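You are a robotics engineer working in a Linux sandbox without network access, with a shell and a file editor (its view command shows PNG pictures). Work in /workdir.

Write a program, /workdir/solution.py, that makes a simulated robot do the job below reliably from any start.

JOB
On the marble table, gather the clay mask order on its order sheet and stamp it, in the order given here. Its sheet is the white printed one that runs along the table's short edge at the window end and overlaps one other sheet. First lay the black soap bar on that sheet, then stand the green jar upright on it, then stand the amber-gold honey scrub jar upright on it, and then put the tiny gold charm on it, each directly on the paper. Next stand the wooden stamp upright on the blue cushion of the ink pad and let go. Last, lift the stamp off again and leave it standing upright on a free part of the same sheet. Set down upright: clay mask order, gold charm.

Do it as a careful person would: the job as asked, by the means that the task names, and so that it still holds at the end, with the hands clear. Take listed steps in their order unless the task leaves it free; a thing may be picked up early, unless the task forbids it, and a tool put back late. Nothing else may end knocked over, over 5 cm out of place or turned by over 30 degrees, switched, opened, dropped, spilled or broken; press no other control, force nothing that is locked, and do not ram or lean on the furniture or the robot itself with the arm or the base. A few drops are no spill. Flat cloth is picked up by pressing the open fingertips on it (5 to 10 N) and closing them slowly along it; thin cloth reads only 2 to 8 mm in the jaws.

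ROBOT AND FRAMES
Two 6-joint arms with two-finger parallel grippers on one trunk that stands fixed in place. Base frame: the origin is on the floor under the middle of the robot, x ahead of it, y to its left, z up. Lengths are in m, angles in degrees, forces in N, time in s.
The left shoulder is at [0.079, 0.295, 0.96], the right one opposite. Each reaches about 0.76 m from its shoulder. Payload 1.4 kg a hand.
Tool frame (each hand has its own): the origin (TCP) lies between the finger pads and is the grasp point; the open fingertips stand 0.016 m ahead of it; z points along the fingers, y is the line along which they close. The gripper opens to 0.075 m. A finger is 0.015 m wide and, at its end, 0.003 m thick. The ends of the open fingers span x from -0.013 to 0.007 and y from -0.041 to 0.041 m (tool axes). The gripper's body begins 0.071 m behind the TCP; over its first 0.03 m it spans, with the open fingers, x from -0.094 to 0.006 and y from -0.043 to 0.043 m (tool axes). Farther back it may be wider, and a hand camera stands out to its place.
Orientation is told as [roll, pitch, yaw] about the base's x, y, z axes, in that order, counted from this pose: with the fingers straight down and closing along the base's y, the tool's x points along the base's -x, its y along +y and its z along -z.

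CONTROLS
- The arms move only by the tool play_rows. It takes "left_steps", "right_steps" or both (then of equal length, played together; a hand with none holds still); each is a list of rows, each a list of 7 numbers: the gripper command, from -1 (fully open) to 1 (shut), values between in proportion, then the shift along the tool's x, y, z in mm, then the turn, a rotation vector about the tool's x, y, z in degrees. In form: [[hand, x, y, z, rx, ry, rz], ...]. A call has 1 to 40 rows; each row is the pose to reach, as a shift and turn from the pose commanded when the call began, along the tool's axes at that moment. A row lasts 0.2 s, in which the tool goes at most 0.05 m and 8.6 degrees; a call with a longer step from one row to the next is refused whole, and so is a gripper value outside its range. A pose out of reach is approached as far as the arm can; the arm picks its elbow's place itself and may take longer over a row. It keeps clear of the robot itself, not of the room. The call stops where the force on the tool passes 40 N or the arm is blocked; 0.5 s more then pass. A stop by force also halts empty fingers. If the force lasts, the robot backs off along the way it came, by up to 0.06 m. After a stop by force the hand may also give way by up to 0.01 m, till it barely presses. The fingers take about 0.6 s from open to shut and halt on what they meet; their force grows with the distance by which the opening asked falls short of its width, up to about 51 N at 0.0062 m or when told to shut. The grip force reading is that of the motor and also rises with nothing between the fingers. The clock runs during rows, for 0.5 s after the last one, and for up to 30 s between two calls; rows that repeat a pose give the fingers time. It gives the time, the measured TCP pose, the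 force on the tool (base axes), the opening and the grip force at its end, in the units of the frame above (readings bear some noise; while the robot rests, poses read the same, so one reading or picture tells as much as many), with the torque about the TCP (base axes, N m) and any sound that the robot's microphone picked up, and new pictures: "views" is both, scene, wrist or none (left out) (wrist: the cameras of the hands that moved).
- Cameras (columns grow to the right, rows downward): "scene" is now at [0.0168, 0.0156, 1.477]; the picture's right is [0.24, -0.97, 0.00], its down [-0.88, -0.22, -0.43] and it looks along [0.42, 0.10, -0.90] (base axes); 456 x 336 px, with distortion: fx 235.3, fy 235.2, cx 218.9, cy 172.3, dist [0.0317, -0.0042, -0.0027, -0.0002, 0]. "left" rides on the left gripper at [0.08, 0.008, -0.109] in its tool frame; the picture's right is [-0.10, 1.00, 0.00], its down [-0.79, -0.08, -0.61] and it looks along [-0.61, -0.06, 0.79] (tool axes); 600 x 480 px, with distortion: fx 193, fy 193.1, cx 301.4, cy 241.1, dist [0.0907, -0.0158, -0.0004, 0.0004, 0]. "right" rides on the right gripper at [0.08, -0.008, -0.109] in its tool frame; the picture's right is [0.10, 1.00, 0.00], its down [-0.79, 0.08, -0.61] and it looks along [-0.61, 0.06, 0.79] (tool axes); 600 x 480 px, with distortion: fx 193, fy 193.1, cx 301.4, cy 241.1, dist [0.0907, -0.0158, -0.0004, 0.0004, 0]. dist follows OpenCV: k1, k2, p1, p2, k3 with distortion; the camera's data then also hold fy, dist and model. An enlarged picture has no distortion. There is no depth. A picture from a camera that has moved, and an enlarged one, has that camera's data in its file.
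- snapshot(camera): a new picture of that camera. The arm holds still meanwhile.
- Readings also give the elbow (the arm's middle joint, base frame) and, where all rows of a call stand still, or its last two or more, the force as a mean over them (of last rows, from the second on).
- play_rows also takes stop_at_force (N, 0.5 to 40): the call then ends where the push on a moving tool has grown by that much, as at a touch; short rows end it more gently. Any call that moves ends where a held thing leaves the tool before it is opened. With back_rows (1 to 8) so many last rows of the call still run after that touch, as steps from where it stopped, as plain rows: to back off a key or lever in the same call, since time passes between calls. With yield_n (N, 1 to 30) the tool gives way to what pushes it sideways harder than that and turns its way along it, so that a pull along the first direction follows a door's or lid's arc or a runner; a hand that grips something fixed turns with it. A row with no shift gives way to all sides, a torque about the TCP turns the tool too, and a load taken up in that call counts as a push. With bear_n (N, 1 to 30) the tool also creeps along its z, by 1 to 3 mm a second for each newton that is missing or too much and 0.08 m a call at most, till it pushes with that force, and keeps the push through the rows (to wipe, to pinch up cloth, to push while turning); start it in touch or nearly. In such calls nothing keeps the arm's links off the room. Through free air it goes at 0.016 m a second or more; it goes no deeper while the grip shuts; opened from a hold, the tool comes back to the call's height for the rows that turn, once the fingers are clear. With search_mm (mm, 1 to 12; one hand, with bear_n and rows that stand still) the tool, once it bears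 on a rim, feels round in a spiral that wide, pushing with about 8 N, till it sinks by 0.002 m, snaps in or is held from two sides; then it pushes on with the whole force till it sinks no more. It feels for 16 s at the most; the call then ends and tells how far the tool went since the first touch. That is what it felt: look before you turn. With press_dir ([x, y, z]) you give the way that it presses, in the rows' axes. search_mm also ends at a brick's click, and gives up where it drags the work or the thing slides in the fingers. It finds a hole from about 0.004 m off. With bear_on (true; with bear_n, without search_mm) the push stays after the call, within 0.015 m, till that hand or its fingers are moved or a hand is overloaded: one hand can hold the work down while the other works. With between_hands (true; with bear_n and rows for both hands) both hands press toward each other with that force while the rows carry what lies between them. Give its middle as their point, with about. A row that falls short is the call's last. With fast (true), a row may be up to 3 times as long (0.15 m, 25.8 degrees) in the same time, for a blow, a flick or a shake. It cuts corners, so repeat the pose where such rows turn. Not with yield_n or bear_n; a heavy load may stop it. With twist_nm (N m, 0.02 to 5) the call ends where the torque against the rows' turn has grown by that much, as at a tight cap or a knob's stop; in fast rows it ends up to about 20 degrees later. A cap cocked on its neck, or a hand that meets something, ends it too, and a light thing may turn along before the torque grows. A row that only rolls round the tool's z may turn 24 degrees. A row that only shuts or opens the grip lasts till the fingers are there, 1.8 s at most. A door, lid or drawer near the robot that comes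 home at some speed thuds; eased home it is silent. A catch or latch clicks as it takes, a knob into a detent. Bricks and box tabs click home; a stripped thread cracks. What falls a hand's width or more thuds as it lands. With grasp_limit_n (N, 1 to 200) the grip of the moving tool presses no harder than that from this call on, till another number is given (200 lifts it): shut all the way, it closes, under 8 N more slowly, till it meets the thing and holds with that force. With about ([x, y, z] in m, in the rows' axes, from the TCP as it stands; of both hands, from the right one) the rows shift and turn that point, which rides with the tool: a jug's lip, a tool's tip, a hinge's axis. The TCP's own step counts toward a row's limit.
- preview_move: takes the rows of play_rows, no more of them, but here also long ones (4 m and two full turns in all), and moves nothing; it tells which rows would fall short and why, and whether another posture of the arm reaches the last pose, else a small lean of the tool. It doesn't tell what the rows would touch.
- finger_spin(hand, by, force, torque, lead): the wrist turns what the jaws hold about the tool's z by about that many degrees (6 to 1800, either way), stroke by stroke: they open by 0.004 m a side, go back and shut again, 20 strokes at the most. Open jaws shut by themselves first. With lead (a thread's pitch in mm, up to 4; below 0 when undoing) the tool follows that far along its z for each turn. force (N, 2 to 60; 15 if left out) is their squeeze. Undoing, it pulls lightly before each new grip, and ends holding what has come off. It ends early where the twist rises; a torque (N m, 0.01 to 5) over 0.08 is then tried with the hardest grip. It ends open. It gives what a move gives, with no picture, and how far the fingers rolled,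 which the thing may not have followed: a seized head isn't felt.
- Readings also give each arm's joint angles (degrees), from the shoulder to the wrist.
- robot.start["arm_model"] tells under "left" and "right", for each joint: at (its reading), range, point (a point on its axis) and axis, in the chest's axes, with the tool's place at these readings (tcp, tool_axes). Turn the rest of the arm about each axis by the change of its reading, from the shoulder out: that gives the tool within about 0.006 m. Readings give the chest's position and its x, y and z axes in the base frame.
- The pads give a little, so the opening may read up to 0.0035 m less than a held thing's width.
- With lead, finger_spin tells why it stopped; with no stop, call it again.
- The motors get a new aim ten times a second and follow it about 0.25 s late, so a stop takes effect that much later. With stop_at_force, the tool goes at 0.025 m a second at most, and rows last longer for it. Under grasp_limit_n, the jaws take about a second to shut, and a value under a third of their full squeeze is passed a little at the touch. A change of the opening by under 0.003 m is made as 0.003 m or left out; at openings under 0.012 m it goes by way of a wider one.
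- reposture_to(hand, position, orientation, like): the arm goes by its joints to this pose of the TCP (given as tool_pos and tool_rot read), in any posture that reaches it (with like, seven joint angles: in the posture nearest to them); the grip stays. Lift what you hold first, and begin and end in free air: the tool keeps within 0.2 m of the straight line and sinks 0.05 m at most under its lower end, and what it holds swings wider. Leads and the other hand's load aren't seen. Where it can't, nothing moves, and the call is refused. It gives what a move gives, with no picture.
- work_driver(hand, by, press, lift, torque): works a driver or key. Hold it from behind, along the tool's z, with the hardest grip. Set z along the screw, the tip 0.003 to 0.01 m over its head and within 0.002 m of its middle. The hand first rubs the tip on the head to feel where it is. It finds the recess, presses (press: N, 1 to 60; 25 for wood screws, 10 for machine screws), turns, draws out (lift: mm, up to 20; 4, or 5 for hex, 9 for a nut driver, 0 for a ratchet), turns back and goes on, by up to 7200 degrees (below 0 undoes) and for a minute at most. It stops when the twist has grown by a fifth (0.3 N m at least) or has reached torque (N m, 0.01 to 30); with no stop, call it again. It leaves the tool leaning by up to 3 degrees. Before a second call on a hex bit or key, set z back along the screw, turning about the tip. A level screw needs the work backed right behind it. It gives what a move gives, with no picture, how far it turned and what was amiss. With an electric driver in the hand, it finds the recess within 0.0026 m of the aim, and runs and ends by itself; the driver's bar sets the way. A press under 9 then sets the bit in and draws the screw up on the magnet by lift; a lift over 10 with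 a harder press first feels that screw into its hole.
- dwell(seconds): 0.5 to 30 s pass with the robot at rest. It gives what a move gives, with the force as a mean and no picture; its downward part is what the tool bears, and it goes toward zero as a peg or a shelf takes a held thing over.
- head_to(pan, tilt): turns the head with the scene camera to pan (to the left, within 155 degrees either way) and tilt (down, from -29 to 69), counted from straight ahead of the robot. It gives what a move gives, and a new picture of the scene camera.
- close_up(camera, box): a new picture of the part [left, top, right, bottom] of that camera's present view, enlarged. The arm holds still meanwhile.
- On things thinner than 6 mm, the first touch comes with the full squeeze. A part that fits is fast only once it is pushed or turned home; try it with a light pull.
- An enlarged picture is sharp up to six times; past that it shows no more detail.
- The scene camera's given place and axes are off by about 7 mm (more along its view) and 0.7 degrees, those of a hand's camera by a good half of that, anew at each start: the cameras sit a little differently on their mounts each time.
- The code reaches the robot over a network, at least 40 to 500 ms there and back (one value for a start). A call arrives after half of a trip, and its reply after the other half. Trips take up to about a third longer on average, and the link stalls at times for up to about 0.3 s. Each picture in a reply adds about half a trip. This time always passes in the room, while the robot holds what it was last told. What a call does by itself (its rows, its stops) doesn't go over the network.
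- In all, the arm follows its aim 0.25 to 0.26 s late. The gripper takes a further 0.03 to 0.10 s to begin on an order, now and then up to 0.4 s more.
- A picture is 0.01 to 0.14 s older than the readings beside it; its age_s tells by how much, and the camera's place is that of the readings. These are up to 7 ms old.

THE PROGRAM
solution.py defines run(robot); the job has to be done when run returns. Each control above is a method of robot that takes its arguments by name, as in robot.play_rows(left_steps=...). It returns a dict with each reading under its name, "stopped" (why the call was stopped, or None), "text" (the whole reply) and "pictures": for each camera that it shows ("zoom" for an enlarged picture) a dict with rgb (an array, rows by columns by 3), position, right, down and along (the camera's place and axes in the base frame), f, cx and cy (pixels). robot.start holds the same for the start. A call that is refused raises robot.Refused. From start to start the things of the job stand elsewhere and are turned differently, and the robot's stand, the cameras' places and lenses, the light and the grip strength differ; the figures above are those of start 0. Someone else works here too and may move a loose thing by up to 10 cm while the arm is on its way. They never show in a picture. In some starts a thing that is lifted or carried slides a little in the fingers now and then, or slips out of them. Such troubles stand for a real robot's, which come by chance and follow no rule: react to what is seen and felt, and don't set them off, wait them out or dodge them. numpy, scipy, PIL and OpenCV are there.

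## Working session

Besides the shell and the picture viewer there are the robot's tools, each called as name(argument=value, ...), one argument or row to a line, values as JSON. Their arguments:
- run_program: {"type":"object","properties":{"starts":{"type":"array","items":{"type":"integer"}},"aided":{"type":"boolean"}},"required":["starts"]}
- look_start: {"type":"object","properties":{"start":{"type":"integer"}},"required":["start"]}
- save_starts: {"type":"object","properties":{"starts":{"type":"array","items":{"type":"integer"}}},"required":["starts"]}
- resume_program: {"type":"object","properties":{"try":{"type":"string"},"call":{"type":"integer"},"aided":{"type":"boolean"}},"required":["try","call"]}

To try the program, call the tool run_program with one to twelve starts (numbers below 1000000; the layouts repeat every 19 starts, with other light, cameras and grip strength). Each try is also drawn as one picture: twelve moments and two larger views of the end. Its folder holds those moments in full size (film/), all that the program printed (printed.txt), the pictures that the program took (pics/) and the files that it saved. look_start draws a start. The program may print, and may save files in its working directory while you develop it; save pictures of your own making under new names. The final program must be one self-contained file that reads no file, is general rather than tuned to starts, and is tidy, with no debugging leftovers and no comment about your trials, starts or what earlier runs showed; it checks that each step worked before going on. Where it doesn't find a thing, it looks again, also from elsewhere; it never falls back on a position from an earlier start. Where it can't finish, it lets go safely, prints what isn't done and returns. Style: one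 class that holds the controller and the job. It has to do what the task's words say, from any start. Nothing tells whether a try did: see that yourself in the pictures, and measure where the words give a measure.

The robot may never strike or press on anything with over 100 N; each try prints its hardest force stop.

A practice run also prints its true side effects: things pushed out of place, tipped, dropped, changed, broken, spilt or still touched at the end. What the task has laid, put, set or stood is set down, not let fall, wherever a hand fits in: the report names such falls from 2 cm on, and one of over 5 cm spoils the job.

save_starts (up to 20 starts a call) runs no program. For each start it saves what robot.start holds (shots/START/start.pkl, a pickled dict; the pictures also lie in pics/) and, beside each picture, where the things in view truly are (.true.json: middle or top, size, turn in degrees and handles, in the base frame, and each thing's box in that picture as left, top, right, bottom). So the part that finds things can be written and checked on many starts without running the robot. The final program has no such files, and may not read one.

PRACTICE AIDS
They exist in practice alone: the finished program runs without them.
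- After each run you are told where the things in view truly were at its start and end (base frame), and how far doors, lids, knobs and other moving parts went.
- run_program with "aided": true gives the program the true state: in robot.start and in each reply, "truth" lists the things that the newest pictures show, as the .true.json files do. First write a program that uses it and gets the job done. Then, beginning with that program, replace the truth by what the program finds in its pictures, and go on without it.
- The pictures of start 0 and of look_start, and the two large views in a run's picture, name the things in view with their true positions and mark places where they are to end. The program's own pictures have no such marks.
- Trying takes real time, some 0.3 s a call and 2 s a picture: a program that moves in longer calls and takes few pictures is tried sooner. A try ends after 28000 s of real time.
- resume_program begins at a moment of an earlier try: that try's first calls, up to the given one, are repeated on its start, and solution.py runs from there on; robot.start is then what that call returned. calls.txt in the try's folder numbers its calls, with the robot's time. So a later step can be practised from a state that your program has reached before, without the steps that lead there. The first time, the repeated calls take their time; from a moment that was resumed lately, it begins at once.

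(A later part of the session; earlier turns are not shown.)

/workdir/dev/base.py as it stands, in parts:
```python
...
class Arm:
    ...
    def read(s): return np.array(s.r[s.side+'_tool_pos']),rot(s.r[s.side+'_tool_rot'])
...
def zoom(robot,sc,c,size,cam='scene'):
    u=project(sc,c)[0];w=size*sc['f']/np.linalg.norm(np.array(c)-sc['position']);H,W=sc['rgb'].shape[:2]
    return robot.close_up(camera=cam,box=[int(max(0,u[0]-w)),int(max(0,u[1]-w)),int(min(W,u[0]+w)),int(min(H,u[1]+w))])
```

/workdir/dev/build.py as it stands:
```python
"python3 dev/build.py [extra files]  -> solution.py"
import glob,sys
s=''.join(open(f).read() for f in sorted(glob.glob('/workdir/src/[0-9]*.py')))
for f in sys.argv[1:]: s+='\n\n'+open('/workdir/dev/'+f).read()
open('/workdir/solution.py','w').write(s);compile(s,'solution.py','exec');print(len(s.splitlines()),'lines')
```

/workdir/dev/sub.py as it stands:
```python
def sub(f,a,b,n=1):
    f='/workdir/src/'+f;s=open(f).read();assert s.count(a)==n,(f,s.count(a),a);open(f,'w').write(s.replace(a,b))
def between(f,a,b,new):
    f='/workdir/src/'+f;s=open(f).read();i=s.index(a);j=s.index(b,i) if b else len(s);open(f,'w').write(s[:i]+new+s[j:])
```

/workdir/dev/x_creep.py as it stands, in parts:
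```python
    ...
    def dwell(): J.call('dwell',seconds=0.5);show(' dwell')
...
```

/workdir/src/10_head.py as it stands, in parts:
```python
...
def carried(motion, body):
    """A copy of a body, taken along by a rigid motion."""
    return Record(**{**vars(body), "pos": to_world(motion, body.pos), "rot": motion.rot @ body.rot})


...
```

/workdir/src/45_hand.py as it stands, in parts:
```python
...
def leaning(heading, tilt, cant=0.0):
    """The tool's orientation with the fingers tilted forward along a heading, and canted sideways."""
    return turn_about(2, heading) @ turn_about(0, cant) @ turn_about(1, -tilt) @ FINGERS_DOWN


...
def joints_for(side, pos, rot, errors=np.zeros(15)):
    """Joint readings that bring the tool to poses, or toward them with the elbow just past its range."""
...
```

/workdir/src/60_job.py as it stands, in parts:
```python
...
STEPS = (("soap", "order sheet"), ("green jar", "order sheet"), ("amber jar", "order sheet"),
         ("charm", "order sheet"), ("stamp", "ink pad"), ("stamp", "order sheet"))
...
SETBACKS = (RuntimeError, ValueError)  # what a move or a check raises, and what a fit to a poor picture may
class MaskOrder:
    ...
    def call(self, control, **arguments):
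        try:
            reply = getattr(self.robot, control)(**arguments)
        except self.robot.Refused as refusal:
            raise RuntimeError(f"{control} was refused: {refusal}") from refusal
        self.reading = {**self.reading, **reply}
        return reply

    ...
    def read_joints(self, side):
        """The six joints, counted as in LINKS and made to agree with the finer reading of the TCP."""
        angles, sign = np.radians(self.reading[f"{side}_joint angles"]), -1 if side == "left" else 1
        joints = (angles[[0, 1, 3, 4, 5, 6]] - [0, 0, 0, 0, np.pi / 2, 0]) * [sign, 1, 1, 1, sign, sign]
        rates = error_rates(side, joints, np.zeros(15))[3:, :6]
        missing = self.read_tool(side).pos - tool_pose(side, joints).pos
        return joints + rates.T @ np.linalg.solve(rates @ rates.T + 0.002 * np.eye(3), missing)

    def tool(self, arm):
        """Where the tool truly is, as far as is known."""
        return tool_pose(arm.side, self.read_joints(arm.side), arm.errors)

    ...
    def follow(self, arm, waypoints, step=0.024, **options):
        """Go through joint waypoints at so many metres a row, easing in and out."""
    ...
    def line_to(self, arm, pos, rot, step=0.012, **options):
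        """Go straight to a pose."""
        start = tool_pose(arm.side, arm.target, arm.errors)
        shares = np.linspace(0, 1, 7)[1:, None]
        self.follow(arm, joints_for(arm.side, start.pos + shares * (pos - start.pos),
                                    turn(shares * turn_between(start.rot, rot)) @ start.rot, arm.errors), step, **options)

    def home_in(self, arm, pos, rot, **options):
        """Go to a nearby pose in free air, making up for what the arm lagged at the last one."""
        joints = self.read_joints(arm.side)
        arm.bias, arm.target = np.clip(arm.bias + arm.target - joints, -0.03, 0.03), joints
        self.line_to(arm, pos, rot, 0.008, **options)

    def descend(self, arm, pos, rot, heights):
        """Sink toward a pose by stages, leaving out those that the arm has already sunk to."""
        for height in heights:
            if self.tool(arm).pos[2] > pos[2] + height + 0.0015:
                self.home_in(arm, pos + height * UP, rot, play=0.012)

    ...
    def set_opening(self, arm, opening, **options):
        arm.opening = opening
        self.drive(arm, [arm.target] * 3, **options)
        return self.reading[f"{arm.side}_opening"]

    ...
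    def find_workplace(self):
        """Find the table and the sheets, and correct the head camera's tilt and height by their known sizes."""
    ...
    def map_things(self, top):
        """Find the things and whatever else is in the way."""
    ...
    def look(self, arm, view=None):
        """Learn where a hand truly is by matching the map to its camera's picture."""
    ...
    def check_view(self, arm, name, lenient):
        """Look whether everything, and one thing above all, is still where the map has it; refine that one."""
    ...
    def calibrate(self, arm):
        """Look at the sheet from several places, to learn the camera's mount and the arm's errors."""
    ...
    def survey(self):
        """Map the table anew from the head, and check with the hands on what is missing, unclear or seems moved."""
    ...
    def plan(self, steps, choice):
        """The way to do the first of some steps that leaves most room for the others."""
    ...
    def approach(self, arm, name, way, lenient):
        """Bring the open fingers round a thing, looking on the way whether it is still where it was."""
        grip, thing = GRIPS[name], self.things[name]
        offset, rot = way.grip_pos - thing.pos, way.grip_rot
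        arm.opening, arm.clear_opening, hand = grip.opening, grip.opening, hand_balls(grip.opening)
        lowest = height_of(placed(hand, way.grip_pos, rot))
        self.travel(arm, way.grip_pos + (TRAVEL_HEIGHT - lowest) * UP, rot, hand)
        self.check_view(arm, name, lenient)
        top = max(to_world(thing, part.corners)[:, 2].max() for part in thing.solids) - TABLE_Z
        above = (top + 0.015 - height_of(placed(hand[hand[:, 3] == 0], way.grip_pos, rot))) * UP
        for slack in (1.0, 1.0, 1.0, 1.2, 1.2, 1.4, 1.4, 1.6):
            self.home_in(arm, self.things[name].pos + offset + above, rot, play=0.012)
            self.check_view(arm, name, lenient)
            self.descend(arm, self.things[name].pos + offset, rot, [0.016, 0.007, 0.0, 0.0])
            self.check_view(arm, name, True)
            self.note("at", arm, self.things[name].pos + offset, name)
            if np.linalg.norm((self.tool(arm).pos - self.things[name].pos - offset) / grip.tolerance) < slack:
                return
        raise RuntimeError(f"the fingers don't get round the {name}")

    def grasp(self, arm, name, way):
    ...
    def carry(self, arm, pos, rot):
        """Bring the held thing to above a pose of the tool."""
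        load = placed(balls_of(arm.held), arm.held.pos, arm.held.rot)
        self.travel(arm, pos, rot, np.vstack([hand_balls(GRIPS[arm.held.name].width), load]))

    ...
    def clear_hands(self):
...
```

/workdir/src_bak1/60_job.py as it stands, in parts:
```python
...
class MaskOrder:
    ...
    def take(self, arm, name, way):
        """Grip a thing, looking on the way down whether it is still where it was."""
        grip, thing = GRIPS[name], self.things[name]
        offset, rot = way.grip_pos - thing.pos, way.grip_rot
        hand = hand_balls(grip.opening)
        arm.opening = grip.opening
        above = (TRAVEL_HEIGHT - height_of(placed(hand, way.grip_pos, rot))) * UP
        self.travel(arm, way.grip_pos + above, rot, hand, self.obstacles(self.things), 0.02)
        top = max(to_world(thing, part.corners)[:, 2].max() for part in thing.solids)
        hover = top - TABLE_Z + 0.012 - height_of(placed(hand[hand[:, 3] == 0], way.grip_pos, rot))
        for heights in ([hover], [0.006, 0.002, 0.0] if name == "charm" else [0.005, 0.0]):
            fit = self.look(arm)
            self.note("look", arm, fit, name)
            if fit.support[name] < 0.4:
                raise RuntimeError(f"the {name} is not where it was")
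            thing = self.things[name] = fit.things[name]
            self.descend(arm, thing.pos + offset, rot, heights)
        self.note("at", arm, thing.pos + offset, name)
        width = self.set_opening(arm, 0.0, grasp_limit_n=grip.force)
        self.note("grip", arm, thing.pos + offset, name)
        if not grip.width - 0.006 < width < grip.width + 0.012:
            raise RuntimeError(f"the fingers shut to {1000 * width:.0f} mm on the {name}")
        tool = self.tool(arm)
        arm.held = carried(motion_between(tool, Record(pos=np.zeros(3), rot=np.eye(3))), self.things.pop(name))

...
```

resume_program(
  try="063_start210",
  call=101,
  aided=true,
)

```text
start 210: the program ran to its end; ended at 192 s after 0 calls; force stops 0; side effects: gold charm tipped; picture: runs/066_start210/film.png
truly, at the start (base frame, m): soap bar middle [0.74, -0.298, 0.772], turned -162.0 degrees; clay mask order sheet middle [0.634, 0.021, 0.76], its own corners [[0.607, 0.201, 0.76], [0.455, 0.055, 0.76], [0.662, -0.159, 0.76], [0.813, -0.013, 0.76]], 100% lying open; clay mask jar middle [0.53, -0.092, 0.784], turned -135.0 degrees; scrub jar middle [0.467, -0.028, 0.786], turned -135.0 degrees; rubber stamp middle [0.494, 0.235, 0.798], turned 134.0 degrees; ink pad top [0.351, 0.147, 0.774], turned -87.0 degrees; ink pad middle [0.387, 0.148, 0.768], turned -87.0 degrees; jar lid middle [0.467, -0.028, 0.809], turned -135.0 degrees; jar lid middle [0.527, 0.336, 0.807], turned -120.0 degrees; cream jar middle [0.527, 0.336, 0.785], turned -120.0 degrees; jar lid middle [0.53, -0.092, 0.805], turned -135.0 degrees
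truly, at the end (base frame, m): soap bar middle [0.74, -0.298, 0.772], turned -162.0 degrees; clay mask order sheet middle [0.635, 0.021, 0.76], its own corners [[0.607, 0.201, 0.76], [0.456, 0.055, 0.76], [0.663, -0.159, 0.76], [0.814, -0.013, 0.76]], 100% lying open; scrub jar middle [0.467, -0.028, 0.786], turned -135.0 degrees; small gold charm middle [0.636, 0.046, 0.764], turned -103.0 degrees; rubber stamp middle [0.494, 0.235, 0.798], turned 134.0 degrees; ink pad top [0.351, 0.147, 0.774], turned -87.0 degrees; jar lid middle [0.467, -0.028, 0.809], turned -135.0 degrees; ink pad middle [0.387, 0.148, 0.768], turned -87.0 degrees; bath salts order sheet middle [0.785, 0.09, 0.76], its own corners [[0.751, -0.089, 0.76], [0.965, 0.117, 0.76], [0.819, 0.268, 0.76], [0.606, 0.062, 0.76]], 100% lying open; cream jar middle [0.527, 0.336, 0.785], turned -120.0 degrees; jar lid middle [0.527, 0.336, 0.807], turned -120.0 degrees; placemat middle [0.762, 0.329, 0.762], its own corners [[0.679, 0.551, 0.762], [0.615, 0.325, 0.762], [0.69, 0.102, 0.763], [0.887, 0.323, 0.762]], 100% lying open; packed mailer middle [0.926, -0.196, 0.782], turned -135.0 degrees
{'right_tool_pos': [0.5582, 0.063, 0.7878], 'right_tool_rot': [3.1, -44.0, 5.0], 'right_opening': 0.0132, 'right_force': [-0.1, -0.6, 1.6], 'stopped': None} [{'name': 'small gold charm', 'centre': [0.636, 0.046, 0.764], 'size': [0.011, 0.011, 0.019], 'yaw': -103.0, 'tilt': 104, 'foot_top_z': [0.756, 0.771]}] 36, 1.0779]
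right joints allow a turn about the tool's z of: [90.0, -140.0]
chest position: [0.0, 0.0, 0.96]
chest axes: [[1.0, 0.0, 0.0], [0.0, 1.0, 0.0], [0.0, 0.0, 1.0]]
head pan, tilt: [0.1, 51.9]
```

```bash
cd /workdir; cat > solution.py <<'E'
import numpy as np
def show(tag,r):
    print(tag,[r[k] for k in ('right_tool_pos','right_opening','right_grip_force','right_force','stopped') if k in r],[(t['centre'],t['tilt']) for t in r.get('truth',[]) if 'charm' in t['name']])
def run(robot):
    show('start',robot.start)
    robot.close_up(camera='right',box=[260,200,360,280])
    show('dwell',robot.dwell(seconds=1))
    show('open',robot.play_rows(right_steps=[[1-2*13/75,0,0,0,0,0,0]]*3))
    robot.close_up(camera='right',box=[260,200,360,280])
E
```

```text
(no output)
```

resume_program(
  try="063_start210",
  call=100,
  aided=true,
)

```text
start 210: the program ran to its end; ended at 195 s after 4 calls; force stops 0; side effects: gold charm tipped; picture: runs/067_start210/film.png
truly, at the start (base frame, m): soap bar middle [0.74, -0.298, 0.772], turned -162.0 degrees; clay mask order sheet middle [0.634, 0.021, 0.76], its own corners [[0.607, 0.201, 0.76], [0.455, 0.055, 0.76], [0.662, -0.159, 0.76], [0.813, -0.013, 0.76]], 100% lying open; clay mask jar middle [0.53, -0.092, 0.784], turned -135.0 degrees; scrub jar middle [0.467, -0.028, 0.786], turned -135.0 degrees; rubber stamp middle [0.494, 0.235, 0.798], turned 134.0 degrees; ink pad top [0.351, 0.147, 0.774], turned -87.0 degrees; ink pad middle [0.387, 0.148, 0.768], turned -87.0 degrees; jar lid middle [0.467, -0.028, 0.809], turned -135.0 degrees; jar lid middle [0.527, 0.336, 0.807], turned -120.0 degrees; cream jar middle [0.527, 0.336, 0.785], turned -120.0 degrees; jar lid middle [0.53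, -0.092, 0.805], turned -135.0 degrees
truly, at the end (base frame, m): soap bar middle [0.74, -0.298, 0.772], turned -162.0 degrees; clay mask order sheet middle [0.634, 0.021, 0.76], its own corners [[0.607, 0.201, 0.76], [0.456, 0.055, 0.76], [0.662, -0.159, 0.76], [0.813, -0.013, 0.76]], 100% lying open; scrub jar middle [0.467, -0.028, 0.786], turned -135.0 degrees; small gold charm middle [0.581, 0.071, 0.763], turned 128.0 degrees; rubber stamp middle [0.494, 0.235, 0.798], turned 134.0 degrees; ink pad top [0.351, 0.147, 0.774], turned -87.0 degrees; jar lid middle [0.467, -0.028, 0.809], turned -135.0 degrees; ink pad middle [0.387, 0.148, 0.768], turned -87.0 degrees; bath salts order sheet middle [0.785, 0.09, 0.76], its own corners [[0.75, -0.089, 0.76], [0.965, 0.116, 0.76], [0.819, 0.268, 0.76], [0.605, 0.063, 0.76]], 100% lying open; cream jar middle [0.527, 0.336, 0.785], turned -120.0 degrees; jar lid middle [0.527, 0.336, 0.807], turned -120.0 degrees; placemat middle [0.762, 0.329, 0.762], its own corners [[0.679, 0.551, 0.762], [0.615, 0.325, 0.762], [0.69, 0.102, 0.763], [0.887, 0.323, 0.762]], 100% lying open; packed mailer middle [0.926, -0.196, 0.782], turned -135.0 degrees
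start [[0.5583, 0.0629, 0.7879], 0.0062, 8.3, [-0.6, -0.3, 1.4], None] [([0.567, 0.056, 0.77], 2)]
dwell [[0.5583, 0.0629, 0.7878], 0.0062, 8.4, [-0.3, -0.5, 2.3], None] [([0.567, 0.056, 0.77], 2)]
open [[0.5613, 0.0673, 0.7927], 0.0132, 0.1, [0.1, -0.5, 1.8], None] [([0.581, 0.071, 0.763], 104)]
```

```bash
cd /workdir; ls runs/067_start210/pics/*.png; python3 -c "
import cv2,glob,numpy as np
f=sorted(glob.glob('runs/067_start210/pics/*zoom.png'))[-2:]
cv2.imwrite('v/crop.png',np.hstack([cv2.imread(x) for x in f]))"; cat runs/067_start210/calls.txt | tail -6
```

```text
runs/067_start210/pics/128_zoom.png
runs/067_start210/pics/131_zoom.png
99 189.9 s play_rows
100 191.2 s play_rows
101 191.3 s close_up
102 193.0 s dwell
103 194.3 s play_rows
104 194.4 s close_up
```

View /workdir/v/crop.png

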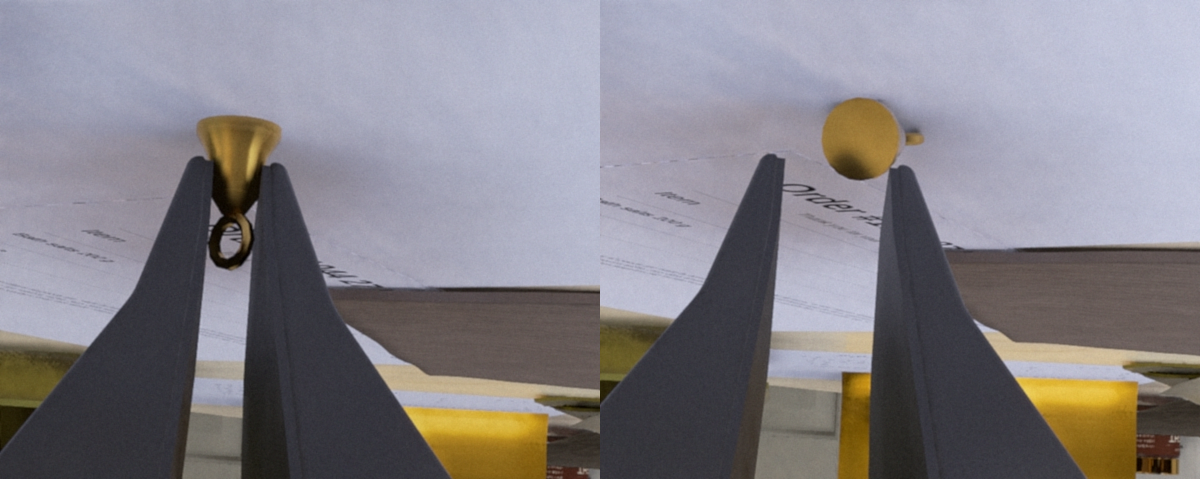

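```bash
cd /workdir; cat > solution.py <<'E'
import numpy as np
from scipy.spatial.transform import Rotation
def show(tag,r):
    print(tag,[r[k] for k in ('right_tool_pos','right_opening','right_grip_force','right_force','stopped') if k in r],[(t['centre'],t['tilt']) for t in r.get('truth',[]) if 'charm' in t['name']],[t['own_corners'] for t in r.get('truth',[]) if 'mask order' in t['name']])
def run(robot):
    r=robot.start;show('start',r)
    R=Rotation.from_euler('xyz',r['right_tool_rot'],degrees=True).as_matrix()@np.diag([-1,1,-1])
    show('same',robot.play_rows(right_steps=[[1,0,0,0,0,0,0]]*3))
    for k in range(8):
        r=robot.play_rows(right_steps=[[1,*(R.T@[0,0,1.5]),0,0,0]]*3);show('up',r)
        if [t for t in r['truth'] if 'charm' in t['name']][0]['centre'][2]>0.7715: break
    robot.close_up(camera='right',box=[230,170,390,300])
    show('open',robot.play_rows(right_steps=[[1-2*13/75,0,0,0,0,0,0]]*3))
    robot.close_up(camera='right',box=[230,170,390,300])
E
```

```text
(no output)
```

resume_program(
  try="063_start210",
  call=100,
  aided=true,
)

```text
start 210: the program ran to its end; ended at 204 s after 12 calls; force stops 0; side effects: none; picture: runs/068_start210/film.png
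truly, at the start (base frame, m): soap bar middle [0.74, -0.298, 0.772], turned -162.0 degrees; clay mask order sheet middle [0.634, 0.021, 0.76], its own corners [[0.607, 0.201, 0.76], [0.455, 0.055, 0.76], [0.662, -0.159, 0.76], [0.813, -0.013, 0.76]], 100% lying open; clay mask jar middle [0.53, -0.092, 0.784], turned -135.0 degrees; scrub jar middle [0.467, -0.028, 0.786], turned -135.0 degrees; rubber stamp middle [0.494, 0.235, 0.798], turned 134.0 degrees; ink pad top [0.351, 0.147, 0.774], turned -87.0 degrees; ink pad middle [0.387, 0.148, 0.768], turned -87.0 degrees; jar lid middle [0.467, -0.028, 0.809], turned -135.0 degrees; jar lid middle [0.527, 0.336, 0.807], turned -120.0 degrees; cream jar middle [0.527, 0.336, 0.785], turned -120.0 degrees; jar lid middle [0.53, -0.092, 0.805], turned -135.0 degrees
truly, at the end (base frame, m): soap bar middle [0.74, -0.298, 0.772], turned -162.0 degrees; clay mask order sheet middle [0.634, 0.022, 0.76], its own corners [[0.607, 0.201, 0.76], [0.456, 0.056, 0.76], [0.662, -0.158, 0.76], [0.813, -0.013, 0.76]], 100% lying open; scrub jar middle [0.467, -0.028, 0.786], turned -135.0 degrees; small gold charm middle [0.566, 0.056, 0.77], turned 152.0 degrees; rubber stamp middle [0.494, 0.235, 0.798], turned 134.0 degrees; ink pad top [0.351, 0.147, 0.774], turned -87.0 degrees; jar lid middle [0.467, -0.028, 0.809], turned -135.0 degrees; ink pad middle [0.387, 0.148, 0.768], turned -87.0 degrees; bath salts order sheet middle [0.785, 0.09, 0.76], its own corners [[0.751, -0.089, 0.76], [0.965, 0.117, 0.76], [0.819, 0.268, 0.76], [0.605, 0.062, 0.76]], 100% lying open; cream jar middle [0.527, 0.336, 0.785], turned -120.0 degrees; jar lid middle [0.527, 0.336, 0.807], turned -120.0 degrees; placemat middle [0.762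, 0.329, 0.762], its own corners [[0.679, 0.551, 0.762], [0.615, 0.325, 0.762], [0.69, 0.102, 0.763], [0.887, 0.323, 0.762]], 100% lying open; packed mailer middle [0.926, -0.196, 0.782], turned -135.0 degrees
start [[0.5583, 0.0629, 0.7879], 0.0062, 8.3, [-0.6, -0.3, 1.4], None] [([0.567, 0.056, 0.77], 2)] [[[0.607, 0.201, 0.76], [0.456, 0.056, 0.76], [0.662, -0.158, 0.76], [0.813, -0.013, 0.76]]]
same [[0.5583, 0.0629, 0.7878], 0.0062, 8.9, [0.2, -0.7, 2.7], None] [([0.567, 0.056, 0.77], 2)] [[[0.607, 0.201, 0.76], [0.456, 0.056, 0.76], [0.662, -0.158, 0.76], [0.813, -0.013, 0.76]]]
up [[0.5583, 0.0629, 0.7879], 0.0062, 8.3, [-0.4, -0.9, 1.2], None] [([0.567, 0.056, 0.77], 2)] [[[0.607, 0.201, 0.76], [0.456, 0.056, 0.76], [0.662, -0.158, 0.76], [0.813, -0.013, 0.76]]]
up [[0.5581, 0.0633, 0.788], 0.0062, 8.3, [-1.8, -1.8, 1.5], None] [([0.567, 0.056, 0.77], 2)] [[[0.607, 0.201, 0.76], [0.456, 0.056, 0.76], [0.662, -0.158, 0.76], [0.813, -0.013, 0.76]]]
up [[0.5582, 0.0632, 0.788], 0.0062, 8.7, [0.2, 0.2, 0.6], None] [([0.567, 0.056, 0.77], 2)] [[[0.607, 0.201, 0.76], [0.456, 0.056, 0.76], [0.662, -0.158, 0.76], [0.813, -0.013, 0.76]]]
up [[0.5581, 0.0634, 0.7882], 0.0062, 8.4, [2.8, 2.0, 0.6], None] [([0.567, 0.056, 0.77], 2)] [[[0.607, 0.201, 0.76], [0.456, 0.056, 0.76], [0.662, -0.158, 0.76], [0.813, -0.013, 0.76]]]
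up [[0.5582, 0.0632, 0.7883], 0.0062, 8.3, [0.4, 0.2, -1.2], None] [([0.567, 0.056, 0.77], 2)] [[[0.607, 0.201, 0.76], [0.456, 0.056, 0.76], [0.662, -0.158, 0.76], [0.813, -0.013, 0.76]]]
up [[0.558, 0.0633, 0.7884], 0.0062, 8.9, [2.6, 1.4, 0.6], None] [([0.567, 0.056, 0.77], 2)] [[[0.607, 0.201, 0.76], [0.456, 0.056, 0.76], [0.662, -0.158, 0.76], [0.813, -0.013, 0.76]]]
up [[0.5581, 0.0631, 0.7884], 0.0062, 8.1, [-0.8, -1.1, -1.0], None] [([0.567, 0.056, 0.77], 2)] [[[0.607, 0.201, 0.76], [0.456, 0.056, 0.76], [0.662, -0.158, 0.76], [0.813, -0.013, 0.76]]]
up [[0.5575, 0.0627, 0.7885], 0.0062, 8.3, [1.3, 2.2, -1.1], None] [([0.566, 0.055, 0.77], 1)] [[[0.607, 0.201, 0.76], [0.456, 0.056, 0.76], [0.662, -0.158, 0.76], [0.813, -0.013, 0.76]]]
open [[0.5549, 0.0606, 0.7869], 0.0132, 0.1, [-2.2, -2.3, -0.5], None] [([0.566, 0.056, 0.77], 0)] [[[0.607, 0.201, 0.76], [0.456, 0.056, 0.76], [0.662, -0.158, 0.76], [0.813, -0.013, 0.76]]]
```

```bash
cd /workdir; cat > dev/exp8.py <<'E'
class Exp(MaskOrder):
    def work(s):
        s.clear_hands();arm=s.arms[1];s.done=list(STEPS)
        for tilt,d in ((0.7,0.6),(0.35,0.54),(0.5,0.5)):
            rot=leaning(0.5,tilt);pos=np.array([0.06+d*np.cos(0.5),-0.3+d*np.sin(0.5),0.85])
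            for lift in (0,0.006,0.012):
                arm.opening=0.032;s.follow(arm,[joints_for('right',pos+0.06*UP,rot)]);s.home_in(arm,pos+0.03*UP,rot,play=0.012);s.descend(arm,pos,rot,[0.016,0.007,0,0])
                p0=s.tool(arm).pos;out=[f"err {((p0-pos)*1000).round(1)} cmd {((arm.command.pos-p0)*1000).round(0)}"]
                def step(tag,op,dz=0,**k):
                    sh=dz*UP@arm.command.rot*1000;s.call('play_rows',right_steps=[[1-2*op/0.075,*sh,0,0,0]]*3,**k);arm.command=Record(pos=arm.command.pos+dz*UP,rot=arm.command.rot)
                    e=(s.tool(arm).pos-p0)*1000;out.append(f"{tag}({e[0]*np.cos(.5)+e[1]*np.sin(.5):.1f},{e[2]:.1f})")
                step('same',0.032,lift);step('same',0.032);step('18',0.018);step('same',0.018);step('shut',0,grasp_limit_n=6);step('same',0);step('13',0.013);step('32',0.032);step('shut',0,grasp_limit_n=6);step('13',0.013)
                print(tilt,lift,*out)
def run(robot): Exp(robot).run()
E
python3 dev/build.py exp8.py
```

```text
1487 lines
```

run_program(
  starts=[210],
)

```text
start 210: the program ran to its end; ended at 240 s after 143 calls; force stops 0; side effects: none; picture: runs/069_start210/film.png
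truly, at the start (base frame, m): soap bar middle [0.74, -0.298, 0.772], turned -162.0 degrees; clay mask order sheet middle [0.634, 0.021, 0.76], its own corners [[0.607, 0.201, 0.76], [0.455, 0.055, 0.76], [0.662, -0.159, 0.76], [0.813, -0.013, 0.76]], 100% lying open; clay mask jar middle [0.53, -0.092, 0.784], turned -135.0 degrees; scrub jar middle [0.467, -0.028, 0.786], turned -135.0 degrees; rubber stamp middle [0.494, 0.235, 0.798], turned 134.0 degrees; ink pad top [0.351, 0.147, 0.774], turned -87.0 degrees; ink pad middle [0.387, 0.148, 0.768], turned -87.0 degrees; jar lid middle [0.467, -0.028, 0.809], turned -135.0 degrees; jar lid middle [0.527, 0.336, 0.807], turned -120.0 degrees; cream jar middle [0.527, 0.336, 0.785], turned -120.0 degrees; jar lid middle [0.53, -0.092, 0.805], turned -135.0 degrees
truly, at the end (base frame, m): soap bar middle [0.74, -0.298, 0.772], turned -162.0 degrees; clay mask order sheet middle [0.634, 0.021, 0.76], its own corners [[0.607, 0.201, 0.76], [0.455, 0.055, 0.76], [0.662, -0.159, 0.76], [0.813, -0.013, 0.76]], 100% lying open; clay mask jar middle [0.53, -0.092, 0.784], turned -135.0 degrees; scrub jar middle [0.467, -0.028, 0.786], turned -135.0 degrees; small gold charm middle [0.598, -0.166, 0.769], turned 145.0 degrees; rubber stamp middle [0.494, 0.235, 0.798], turned 134.0 degrees; ink pad top [0.351, 0.147, 0.774], turned -87.0 degrees; jar lid middle [0.53, -0.092, 0.805], turned -135.0 degrees; jar lid middle [0.467, -0.028, 0.809], turned -135.0 degrees; ink pad middle [0.387, 0.148, 0.768], turned -87.0 degrees; bath salts order sheet middle [0.785, 0.09, 0.76], its own corners [[0.751, -0.089, 0.76], [0.965, 0.117, 0.76], [0.819, 0.268, 0.76], [0.605, 0.062, 0.76]], 100% lying open; jar lid middle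 [0.527, 0.336, 0.807], turned -120.0 degrees; cream jar middle [0.527, 0.336, 0.785], turned -120.0 degrees
0.7 0 err [-1.1 -0.2 -3.2] cmd [-2.  0. -7.] same(-0.1,-0.3) same(-0.2,-0.4) 18(-0.2,-1.4) same(-0.2,-1.5) shut(-0.3,-1.7) same(-0.3,-1.7) 13(-0.3,-1.8) 32(-0.3,-1.9) shut(-0.4,-2.0) 13(-0.4,-2.0)
0.7 0.006 err [-0.7 -0.5 -2.7] cmd [0. 1. 2.] same(-1.3,-0.4) same(-1.2,-0.3) 18(-1.9,0.1) same(-1.7,0.3) shut(-1.9,0.4) same(-1.8,0.5) 13(-1.1,1.0) 32(-1.8,1.1) shut(-1.0,1.7) 13(-0.9,2.2)
0.7 0.012 err [1.  0.2 0.7] cmd [-1. -1. -7.] same(-2.4,1.2) same(-2.3,1.4) 18(-2.1,1.6) same(-2.1,1.7) shut(-2.0,1.7) same(-2.1,1.7) 13(-2.2,1.7) 32(-2.2,1.7) shut(-2.2,1.7) 13(-2.2,1.7)
0.35 0 err [1.5 0.8 1.5] cmd [1. 1. 3.] same(-0.0,-0.0) same(-0.0,-0.0) 18(0.0,-0.5) same(0.0,-0.5) shut(-0.3,-1.0) same(-0.3,-1.0) 13(-0.4,-0.9) 32(-0.3,-0.8) shut(-0.3,-0.6) 13(-0.2,-0.6)
0.35 0.006 err [-1.7  0.1 -0.8] cmd [1. 1. 6.] same(-0.7,2.2) same(-0.6,2.3) 18(-0.3,3.1) same(-0.3,3.1) shut(0.4,6.6) same(0.4,6.7) 13(0.4,6.7) 32(0.4,6.8) shut(0.5,7.0) 13(0.5,7.1)
0.35 0.012 err [ 0.1 -0.5  2.9] cmd [ 1.  1. -1.] same(0.2,11.4) same(0.3,11.4) 18(0.1,9.6) same(0.1,9.6) shut(-0.0,9.6) same(-0.0,9.6) 13(0.0,9.6) 32(0.1,9.7) shut(0.1,9.7) 13(0.1,9.8)
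0.5 0 err [-1.2 -0.3 -1.5] cmd [-1. -1. -8.] same(0.0,0.0) same(-0.0,-0.1) 18(-0.5,-1.8) same(-0.6,-1.9) shut(-0.5,-2.0) same(-0.5,-2.0) 13(-0.5,-2.1) 32(-0.5,-2.1) shut(-0.6,-2.3) 13(-0.4,-2.4)
0.5 0.006 err [ 0.   1.3 -0.5] cmd [-1. -1. -7.] same(-1.4,-0.2) same(-1.4,-0.3) 18(-1.8,0.7) same(-1.8,0.7) shut(-1.8,0.6) same(-1.8,0.6) 13(-1.8,0.6) 32(-1.9,0.6) shut(-1.8,0.5) 13(-1.9,0.5)
0.5 0.012 err [-0.2 -0.9 -0.7] cmd [-2. -0. -7.] same(-5.2,-0.6) same(-5.0,-0.5) 18(-3.4,1.6) same(-3.4,1.6) shut(-3.3,1.7) same(-3.3,1.8) 13(-3.2,1.8) 32(-3.2,1.8) shut(-3.1,2.0) 13(-3.1,2.0)
```

```bash
cd /workdir; python3 - <<'E'
exec(open('dev/sub.py').read())
sub('60_job.py','''[0.016, 0.007, 0.0, 0.0])
''','''[0.016, 0.007, 0.0, 0.0])
            if name == "charm":  # moving the fingers lets the arm settle by a few millimetres
                self.set_opening(arm, 0.02)
''')
sub('60_job.py','''            self.home_in(arm, self.things[name].pos + offset + above''','''            arm.opening = grip.opening
            self.home_in(arm, self.things[name].pos + offset + above''')
E
cat > dev/exp9.py <<'E'
exec_=None
TN='small gold charm'
class Exp(MaskOrder):
    T={}
    def call(s,c,**k):
        r=super().call(c,**k)
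        for t in r.get('truth',[]): s.T[t['name']]=t
        return r
    def c(s): return np.array(s.T[TN]['centre'])
    def unload(s,arm):
        z=s.tool(arm).pos[2];n=0
        while s.tool(arm).pos[2]<z+0.0005 and n<8:
            sh=3*UP@arm.command.rot;s.call('play_rows',**{arm.side+'_steps':[[1,*sh,0,0,0]]*2});arm.command=Record(pos=arm.command.pos+0.003*UP,rot=arm.command.rot);n+=1
        return n
    def work(s):
        s.clear_hands();s.map_things(s.find_workplace())
        arm=s.arms[1];s.calibrate(arm);s.arms=[arm];s.survey();s.done=list(STEPS);rng=np.random.default_rng(1)
        GRIPS['charm'].tilt_cost=TILT_COST
        way=s.plan([STEPS[3]],USUAL_GRIPS);s.approach(arm,'charm',way,False);s.grasp(arm,'charm',way);rot=way.rot;print('tilt',np.degrees(np.arccos(-rot[2,2])).round())
        s.carry(arm,way.pos,rot);s.look(arm);res={};place=way.place.copy();grip=way.pos-way.place
        try:
          for k in range(N):
            m=MODES[k%len(MODES)];h=m[0]/1000;pos=place+np.append(rng.uniform(-0.012,0.012,2),0)-rot@arm.held.pos
            s.home_in(arm,pos+0.025*UP,rot);s.descend(arm,pos+h*UP,rot,[0.016,0.008,0.003,0,0]);e=(s.tool(arm).pos-pos)[2]*1000
            thing=carried(s.tool(arm),arm.held);thing.pos[2]=place[2];thing.rot=np.eye(3);ca=s.c();n=''
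            arm.target=s.read_joints(arm.side);s.set_opening(arm,0.0)
            if len(m)>1: n=f"n{s.unload(arm)}"
            c0=s.c();s.call('play_rows',**{arm.side+'_steps':[[1-26/75,0,0,0,0,0,0]]*3});c1=s.c();T=s.T[TN]['tilt']
            res.setdefault(m,[]).append(f"{e:.0f}{n}z{c0[2]*1000-770:.0f}:{np.linalg.norm((c1-c0)[:2])*1000:.0f}"+(f"T{T}" if T else ''))
            if T>30: break
            thing.pos[:2]+=(c1-ca)[:2];s.things['charm']=thing;arm.held=None;arm.opening=0.024;arm.bias*=0.5
            for tr in range(6):
                s.line_to(arm,s.tool(arm).pos+0.02*UP,rot);s.descend(arm,thing.pos+grip,rot,[0.012,0.006,0,0]);s.set_opening(arm,0.02)
                if k%6==5 and tr==0: s.check_view(arm,'charm',True);thing=s.things['charm']
                if np.linalg.norm((s.tool(arm).pos-thing.pos-grip)/[0.003,0.003,0.002])<1.2: break
                arm.opening=0.024
            way.rot=rot;s.grasp(arm,'charm',way);s.line_to(arm,s.tool(arm).pos+0.02*UP,rot)
        except SETBACKS as x: print(k,x)
        for m,v in res.items(): print(m,*v)
def run(robot): Exp(robot).run()
TILT_COST=1;N=40;MODES=[(-3,),(2.5,),(-3,'u'),(5,)]
E
python3 dev/build.py exp9.py
```

```text
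1517 lines
```

run_program(
  starts=[210,213,218],
  aided=true,
)

```text
start 210: the program ran to its end; ended at 438 s after 294 calls; force stops 0; side effects: gold charm is still touched; order is still touched; picture: runs/070_start210/film.png
truly, at the start (base frame, m): soap bar middle [0.74, -0.298, 0.772], turned -162.0 degrees; clay mask order sheet middle [0.634, 0.021, 0.76], its own corners [[0.607, 0.201, 0.76], [0.455, 0.055, 0.76], [0.662, -0.159, 0.76], [0.813, -0.013, 0.76]], 100% lying open; clay mask jar middle [0.53, -0.092, 0.784], turned -135.0 degrees; scrub jar middle [0.467, -0.028, 0.786], turned -135.0 degrees; rubber stamp middle [0.494, 0.235, 0.798], turned 134.0 degrees; ink pad top [0.351, 0.147, 0.774], turned -87.0 degrees; ink pad middle [0.387, 0.148, 0.768], turned -87.0 degrees; jar lid middle [0.467, -0.028, 0.809], turned -135.0 degrees; jar lid middle [0.527, 0.336, 0.807], turned -120.0 degrees; cream jar middle [0.527, 0.336, 0.785], turned -120.0 degrees; jar lid middle [0.53, -0.092, 0.805], turned -135.0 degrees
truly, at the end (base frame, m): soap bar middle [0.74, -0.298, 0.772], turned -162.0 degrees; clay mask order sheet middle [0.63, 0.032, 0.761], its own corners [[0.603, 0.212, 0.76], [0.452, 0.066, 0.76], [0.658, -0.147, 0.767], [0.809, -0.002, 0.76]], 100% lying open; clay mask jar middle [0.53, -0.092, 0.784], turned -135.0 degrees; scrub jar middle [0.467, -0.028, 0.786], turned -135.0 degrees; small gold charm middle [0.677, -0.121, 0.77], turned -156.0 degrees; rubber stamp middle [0.494, 0.235, 0.798], turned 134.0 degrees; ink pad top [0.351, 0.147, 0.774], turned -87.0 degrees; jar lid middle [0.53, -0.092, 0.805], turned -135.0 degrees; bath salts order sheet middle [0.785, 0.09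, 0.76], its own corners [[0.75, -0.089, 0.76], [0.965, 0.117, 0.76], [0.819, 0.268, 0.76], [0.605, 0.063, 0.76]], 100% lying open; jar lid middle [0.467, -0.028, 0.809], turned -135.0 degrees; packed mailer middle [0.926, -0.196, 0.782], turned -135.0 degrees; jar lid middle [0.527, 0.336, 0.807], turned -120.0 degrees; cream jar middle [0.527, 0.336, 0.785], turned -120.0 degrees; ink pad middle [0.387, 0.148, 0.768], turned -87.0 degrees; packed mailer middle [1.074, 0.054, 0.803], turned -135.0 degrees
tilt 42.0
10 the fingers shut to 1 mm on the charm
(-3,) -1z-1:1 -1z0:1 -1z0:0
(2.5,) 2z1:0 1z0:0 4z3:0
(-3, 'u') -1n3z-1:0 -1n3z-1:0 -0n3z-1:11
(5,) 1z0:1 5z-1:0

start 213: the program ran to its end; ended at 273 s after 187 calls; force stops 0; side effects: gold charm is still touched; picture: runs/070_start213/film.png
truly, at the start (base frame, m): soap bar middle [0.656, -0.261, 0.772], turned 16.0 degrees; clay mask order sheet middle [0.599, -0.014, 0.76], its own corners [[0.571, 0.165, 0.76], [0.42, 0.02, 0.76], [0.626, -0.194, 0.76], [0.777, -0.048, 0.76]], 100% lying open; clay mask jar middle [0.495, -0.127, 0.784], turned -135.0 degrees; scrub jar middle [0.431, -0.064, 0.786], turned -135.0 degrees; small gold charm middle [0.591, -0.211, 0.769], turned 27.0 degrees; rubber stamp middle [0.44, 0.136, 0.798], turned 131.0 degrees; ink pad top [0.286, 0.147, 0.774], turned -149.0 degrees; ink pad middle [0.304, 0.116, 0.768], turned -149.0 degrees; jar lid middle [0.431, -0.064, 0.809], turned -135.0 degrees; jar lid middle [0.491, 0.301, 0.807], turned -120.0 degrees; cream jar middle [0.491, 0.301, 0.785], turned -120.0 degrees; jar lid middle [0.495, -0.127, 0.805], turned -135.0 degrees
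truly, at the end (base frame, m): soap bar middle [0.656, -0.261, 0.772], turned 16.0 degrees; clay mask order sheet middle [0.6, -0.02, 0.76], its own corners [[0.567, 0.159, 0.76], [0.42, 0.009, 0.76], [0.632, -0.199, 0.76], [0.779, -0.049, 0.76]], 100% lying open; clay mask jar middle [0.495, -0.127, 0.784], turned -135.0 degrees; scrub jar middle [0.431, -0.064, 0.786], turned -135.0 degrees; small gold charm middle [0.584, -0.094, 0.769], turned 28.0 degrees; rubber stamp middle [0.44, 0.136, 0.798], turned 131.0 degrees; ink pad top [0.286, 0.147, 0.774], turned -149.0 degrees; jar lid middle [0.495, -0.127, 0.805], turned -135.0 degrees; jar lid middle [0.431, -0.064, 0.809], turned -135.0 degrees; bath salts order sheet middle [0.75, 0.054, 0.76], its own corners [[0.716, -0.125, 0.76], [0.93, 0.082, 0.76], [0.784, 0.233, 0.76], [0.57, 0.026, 0.76]], 100% lying open; packed mailer middle [0.891, -0.231, 0.782], turned -135.0 degrees; ink pad middle [0.304, 0.116, 0.768], turned -149.0 degrees; jar lid middle [0.491, 0.301, 0.807], turned -120.0 degrees; cream jar middle [0.491, 0.301, 0.785], turned -120.0 degrees; placemat middle [0.727, 0.293, 0.762], its own corners [[0.643, 0.516, 0.762], [0.579, 0.289, 0.762], [0.655, 0.067, 0.763], [0.852, 0.288, 0.762]], 100% lying open
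tilt 24.0
5 the fingers shut to 0 mm on the charm
(-3,) -1z-1:1 -0z-1:1
(2.5,) 3z3:0 2z-1:0
(-3, 'u') -1n2z-1:0
(5,) 6z-1:0

start 218: the program ran to its end; ended at 250 s after 131 calls; force stops 0; side effects: order is still touched; picture: runs/070_start218/film.png
truly, at the start (base frame, m): soap bar middle [0.656, -0.205, 0.772], turned 170.0 degrees; clay mask order sheet middle [0.563, 0.092, 0.76], its own corners [[0.536, 0.271, 0.76], [0.385, 0.126, 0.76], [0.591, -0.088, 0.76], [0.742, 0.058, 0.76]], 100% lying open; clay mask jar middle [0.46, -0.021, 0.784], turned -135.0 degrees; scrub jar middle [0.396, 0.042, 0.786], turned -135.0 degrees; small gold charm middle [0.555, -0.09, 0.769], turned 61.0 degrees; rubber stamp middle [0.367, 0.306, 0.798], turned 80.0 degrees; ink pad top [0.319, 0.156, 0.774], turned 57.0 degrees; ink pad middle [0.289, 0.176, 0.768], turned 57.0 degrees; jar lid middle [0.396, 0.042, 0.809], turned -135.0 degrees; jar lid middle [0.456, 0.407, 0.807], turned -120.0 degrees; cream jar middle [0.456, 0.407, 0.785], turned -120.0 degrees; jar lid middle [0.46, -0.021, 0.805], turned -135.0 degrees; placemat middle [0.692, 0.399, 0.762], its own corners [[0.608, 0.622, 0.762], [0.544, 0.395, 0.762], [0.62, 0.173, 0.763], [0.817, 0.394, 0.762]], 100% lying open; bath salts order sheet middle [0.715, 0.16, 0.76], its own corners [[0.68, -0.018, 0.76], [0.894, 0.188, 0.76], [0.749, 0.339, 0.76], [0.535, 0.133, 0.76]], 100% lying open
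truly, at the end (base frame, m): soap bar middle [0.656, -0.205, 0.772], turned 170.0 degrees; clay mask order sheet middle [0.569, 0.088, 0.76], its own corners [[0.529, 0.266, 0.76], [0.389, 0.109, 0.76], [0.61, -0.089, 0.76], [0.75, 0.067, 0.76]], 100% lying open; clay mask jar middle [0.46, -0.021, 0.784], turned -135.0 degrees; scrub jar middle [0.396, 0.042, 0.786], turned -135.0 degrees; small gold charm middle [0.602, -0.04, 0.77], turned 63.0 degrees; rubber stamp middle [0.367, 0.306, 0.798], turned 80.0 degrees; ink pad top [0.319, 0.156, 0.774], turned 57.0 degrees; jar lid middle [0.46, -0.021, 0.805], turned -135.0 degrees; jar lid middle [0.396, 0.042, 0.809], turned -135.0 degrees; bath salts order sheet middle [0.715, 0.16, 0.76], its own corners [[0.68, -0.018, 0.76], [0.894, 0.188, 0.76], [0.749, 0.339, 0.76], [0.535, 0.133, 0.76]], 100% lying open; packed mailer middle [0.855, -0.125, 0.782], turned -135.0 degrees; jar lid middle [0.456, 0.407, 0.807], turned -120.0 degrees; cream jar middle [0.456, 0.407, 0.785], turned -120.0 degrees; ink pad middle [0.289, 0.176, 0.768], turned 57.0 degrees
tilt 35.0
2 the fingers shut to 0 mm on the charm
(-3,) -1z-1:1
(2.5,) 4z3:0
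(-3, 'u') -0n2z0:0
```

```bash
cd /workdir; python3 - <<'E'
s=open('dev/exp9.py').read()
s=s.replace("if k%6==5 and tr==0: s.check_view(arm,'charm',True);thing=s.things['charm']","s.check_view(arm,'charm',True);thing=s.things['charm']")
s=s.replace("<1.2: break","<1.0+0.1*tr: break").replace("range(6):","range(8):")
s=s.replace("way.rot=rot;s.grasp(arm,'charm',way);","a=(s.tool(arm).pos-thing.pos-grip)[2];s.grasp(arm,'charm',way);G.append(f\"{tr}:{a*1000:.0f}>{(s.tool(arm).pos-thing.pos-grip)[2]*1000:.0f}\");")
s=s.replace("res={};","res={};G=[];").replace("        for m,v in res","        print(*G)\n        for m,v in res")
s=s.replace("N=40;MODES=[(-3,),(2.5,),(-3,'u'),(5,)]","N=30;MODES=[(-1,),(2.5,),(4.5,)]").replace("arm.bias*=0.5","arm.bias*=0.0")
open('dev/exp9.py','w').write(s)
E
python3 dev/build.py exp9.py
```

```text
1518 lines
```

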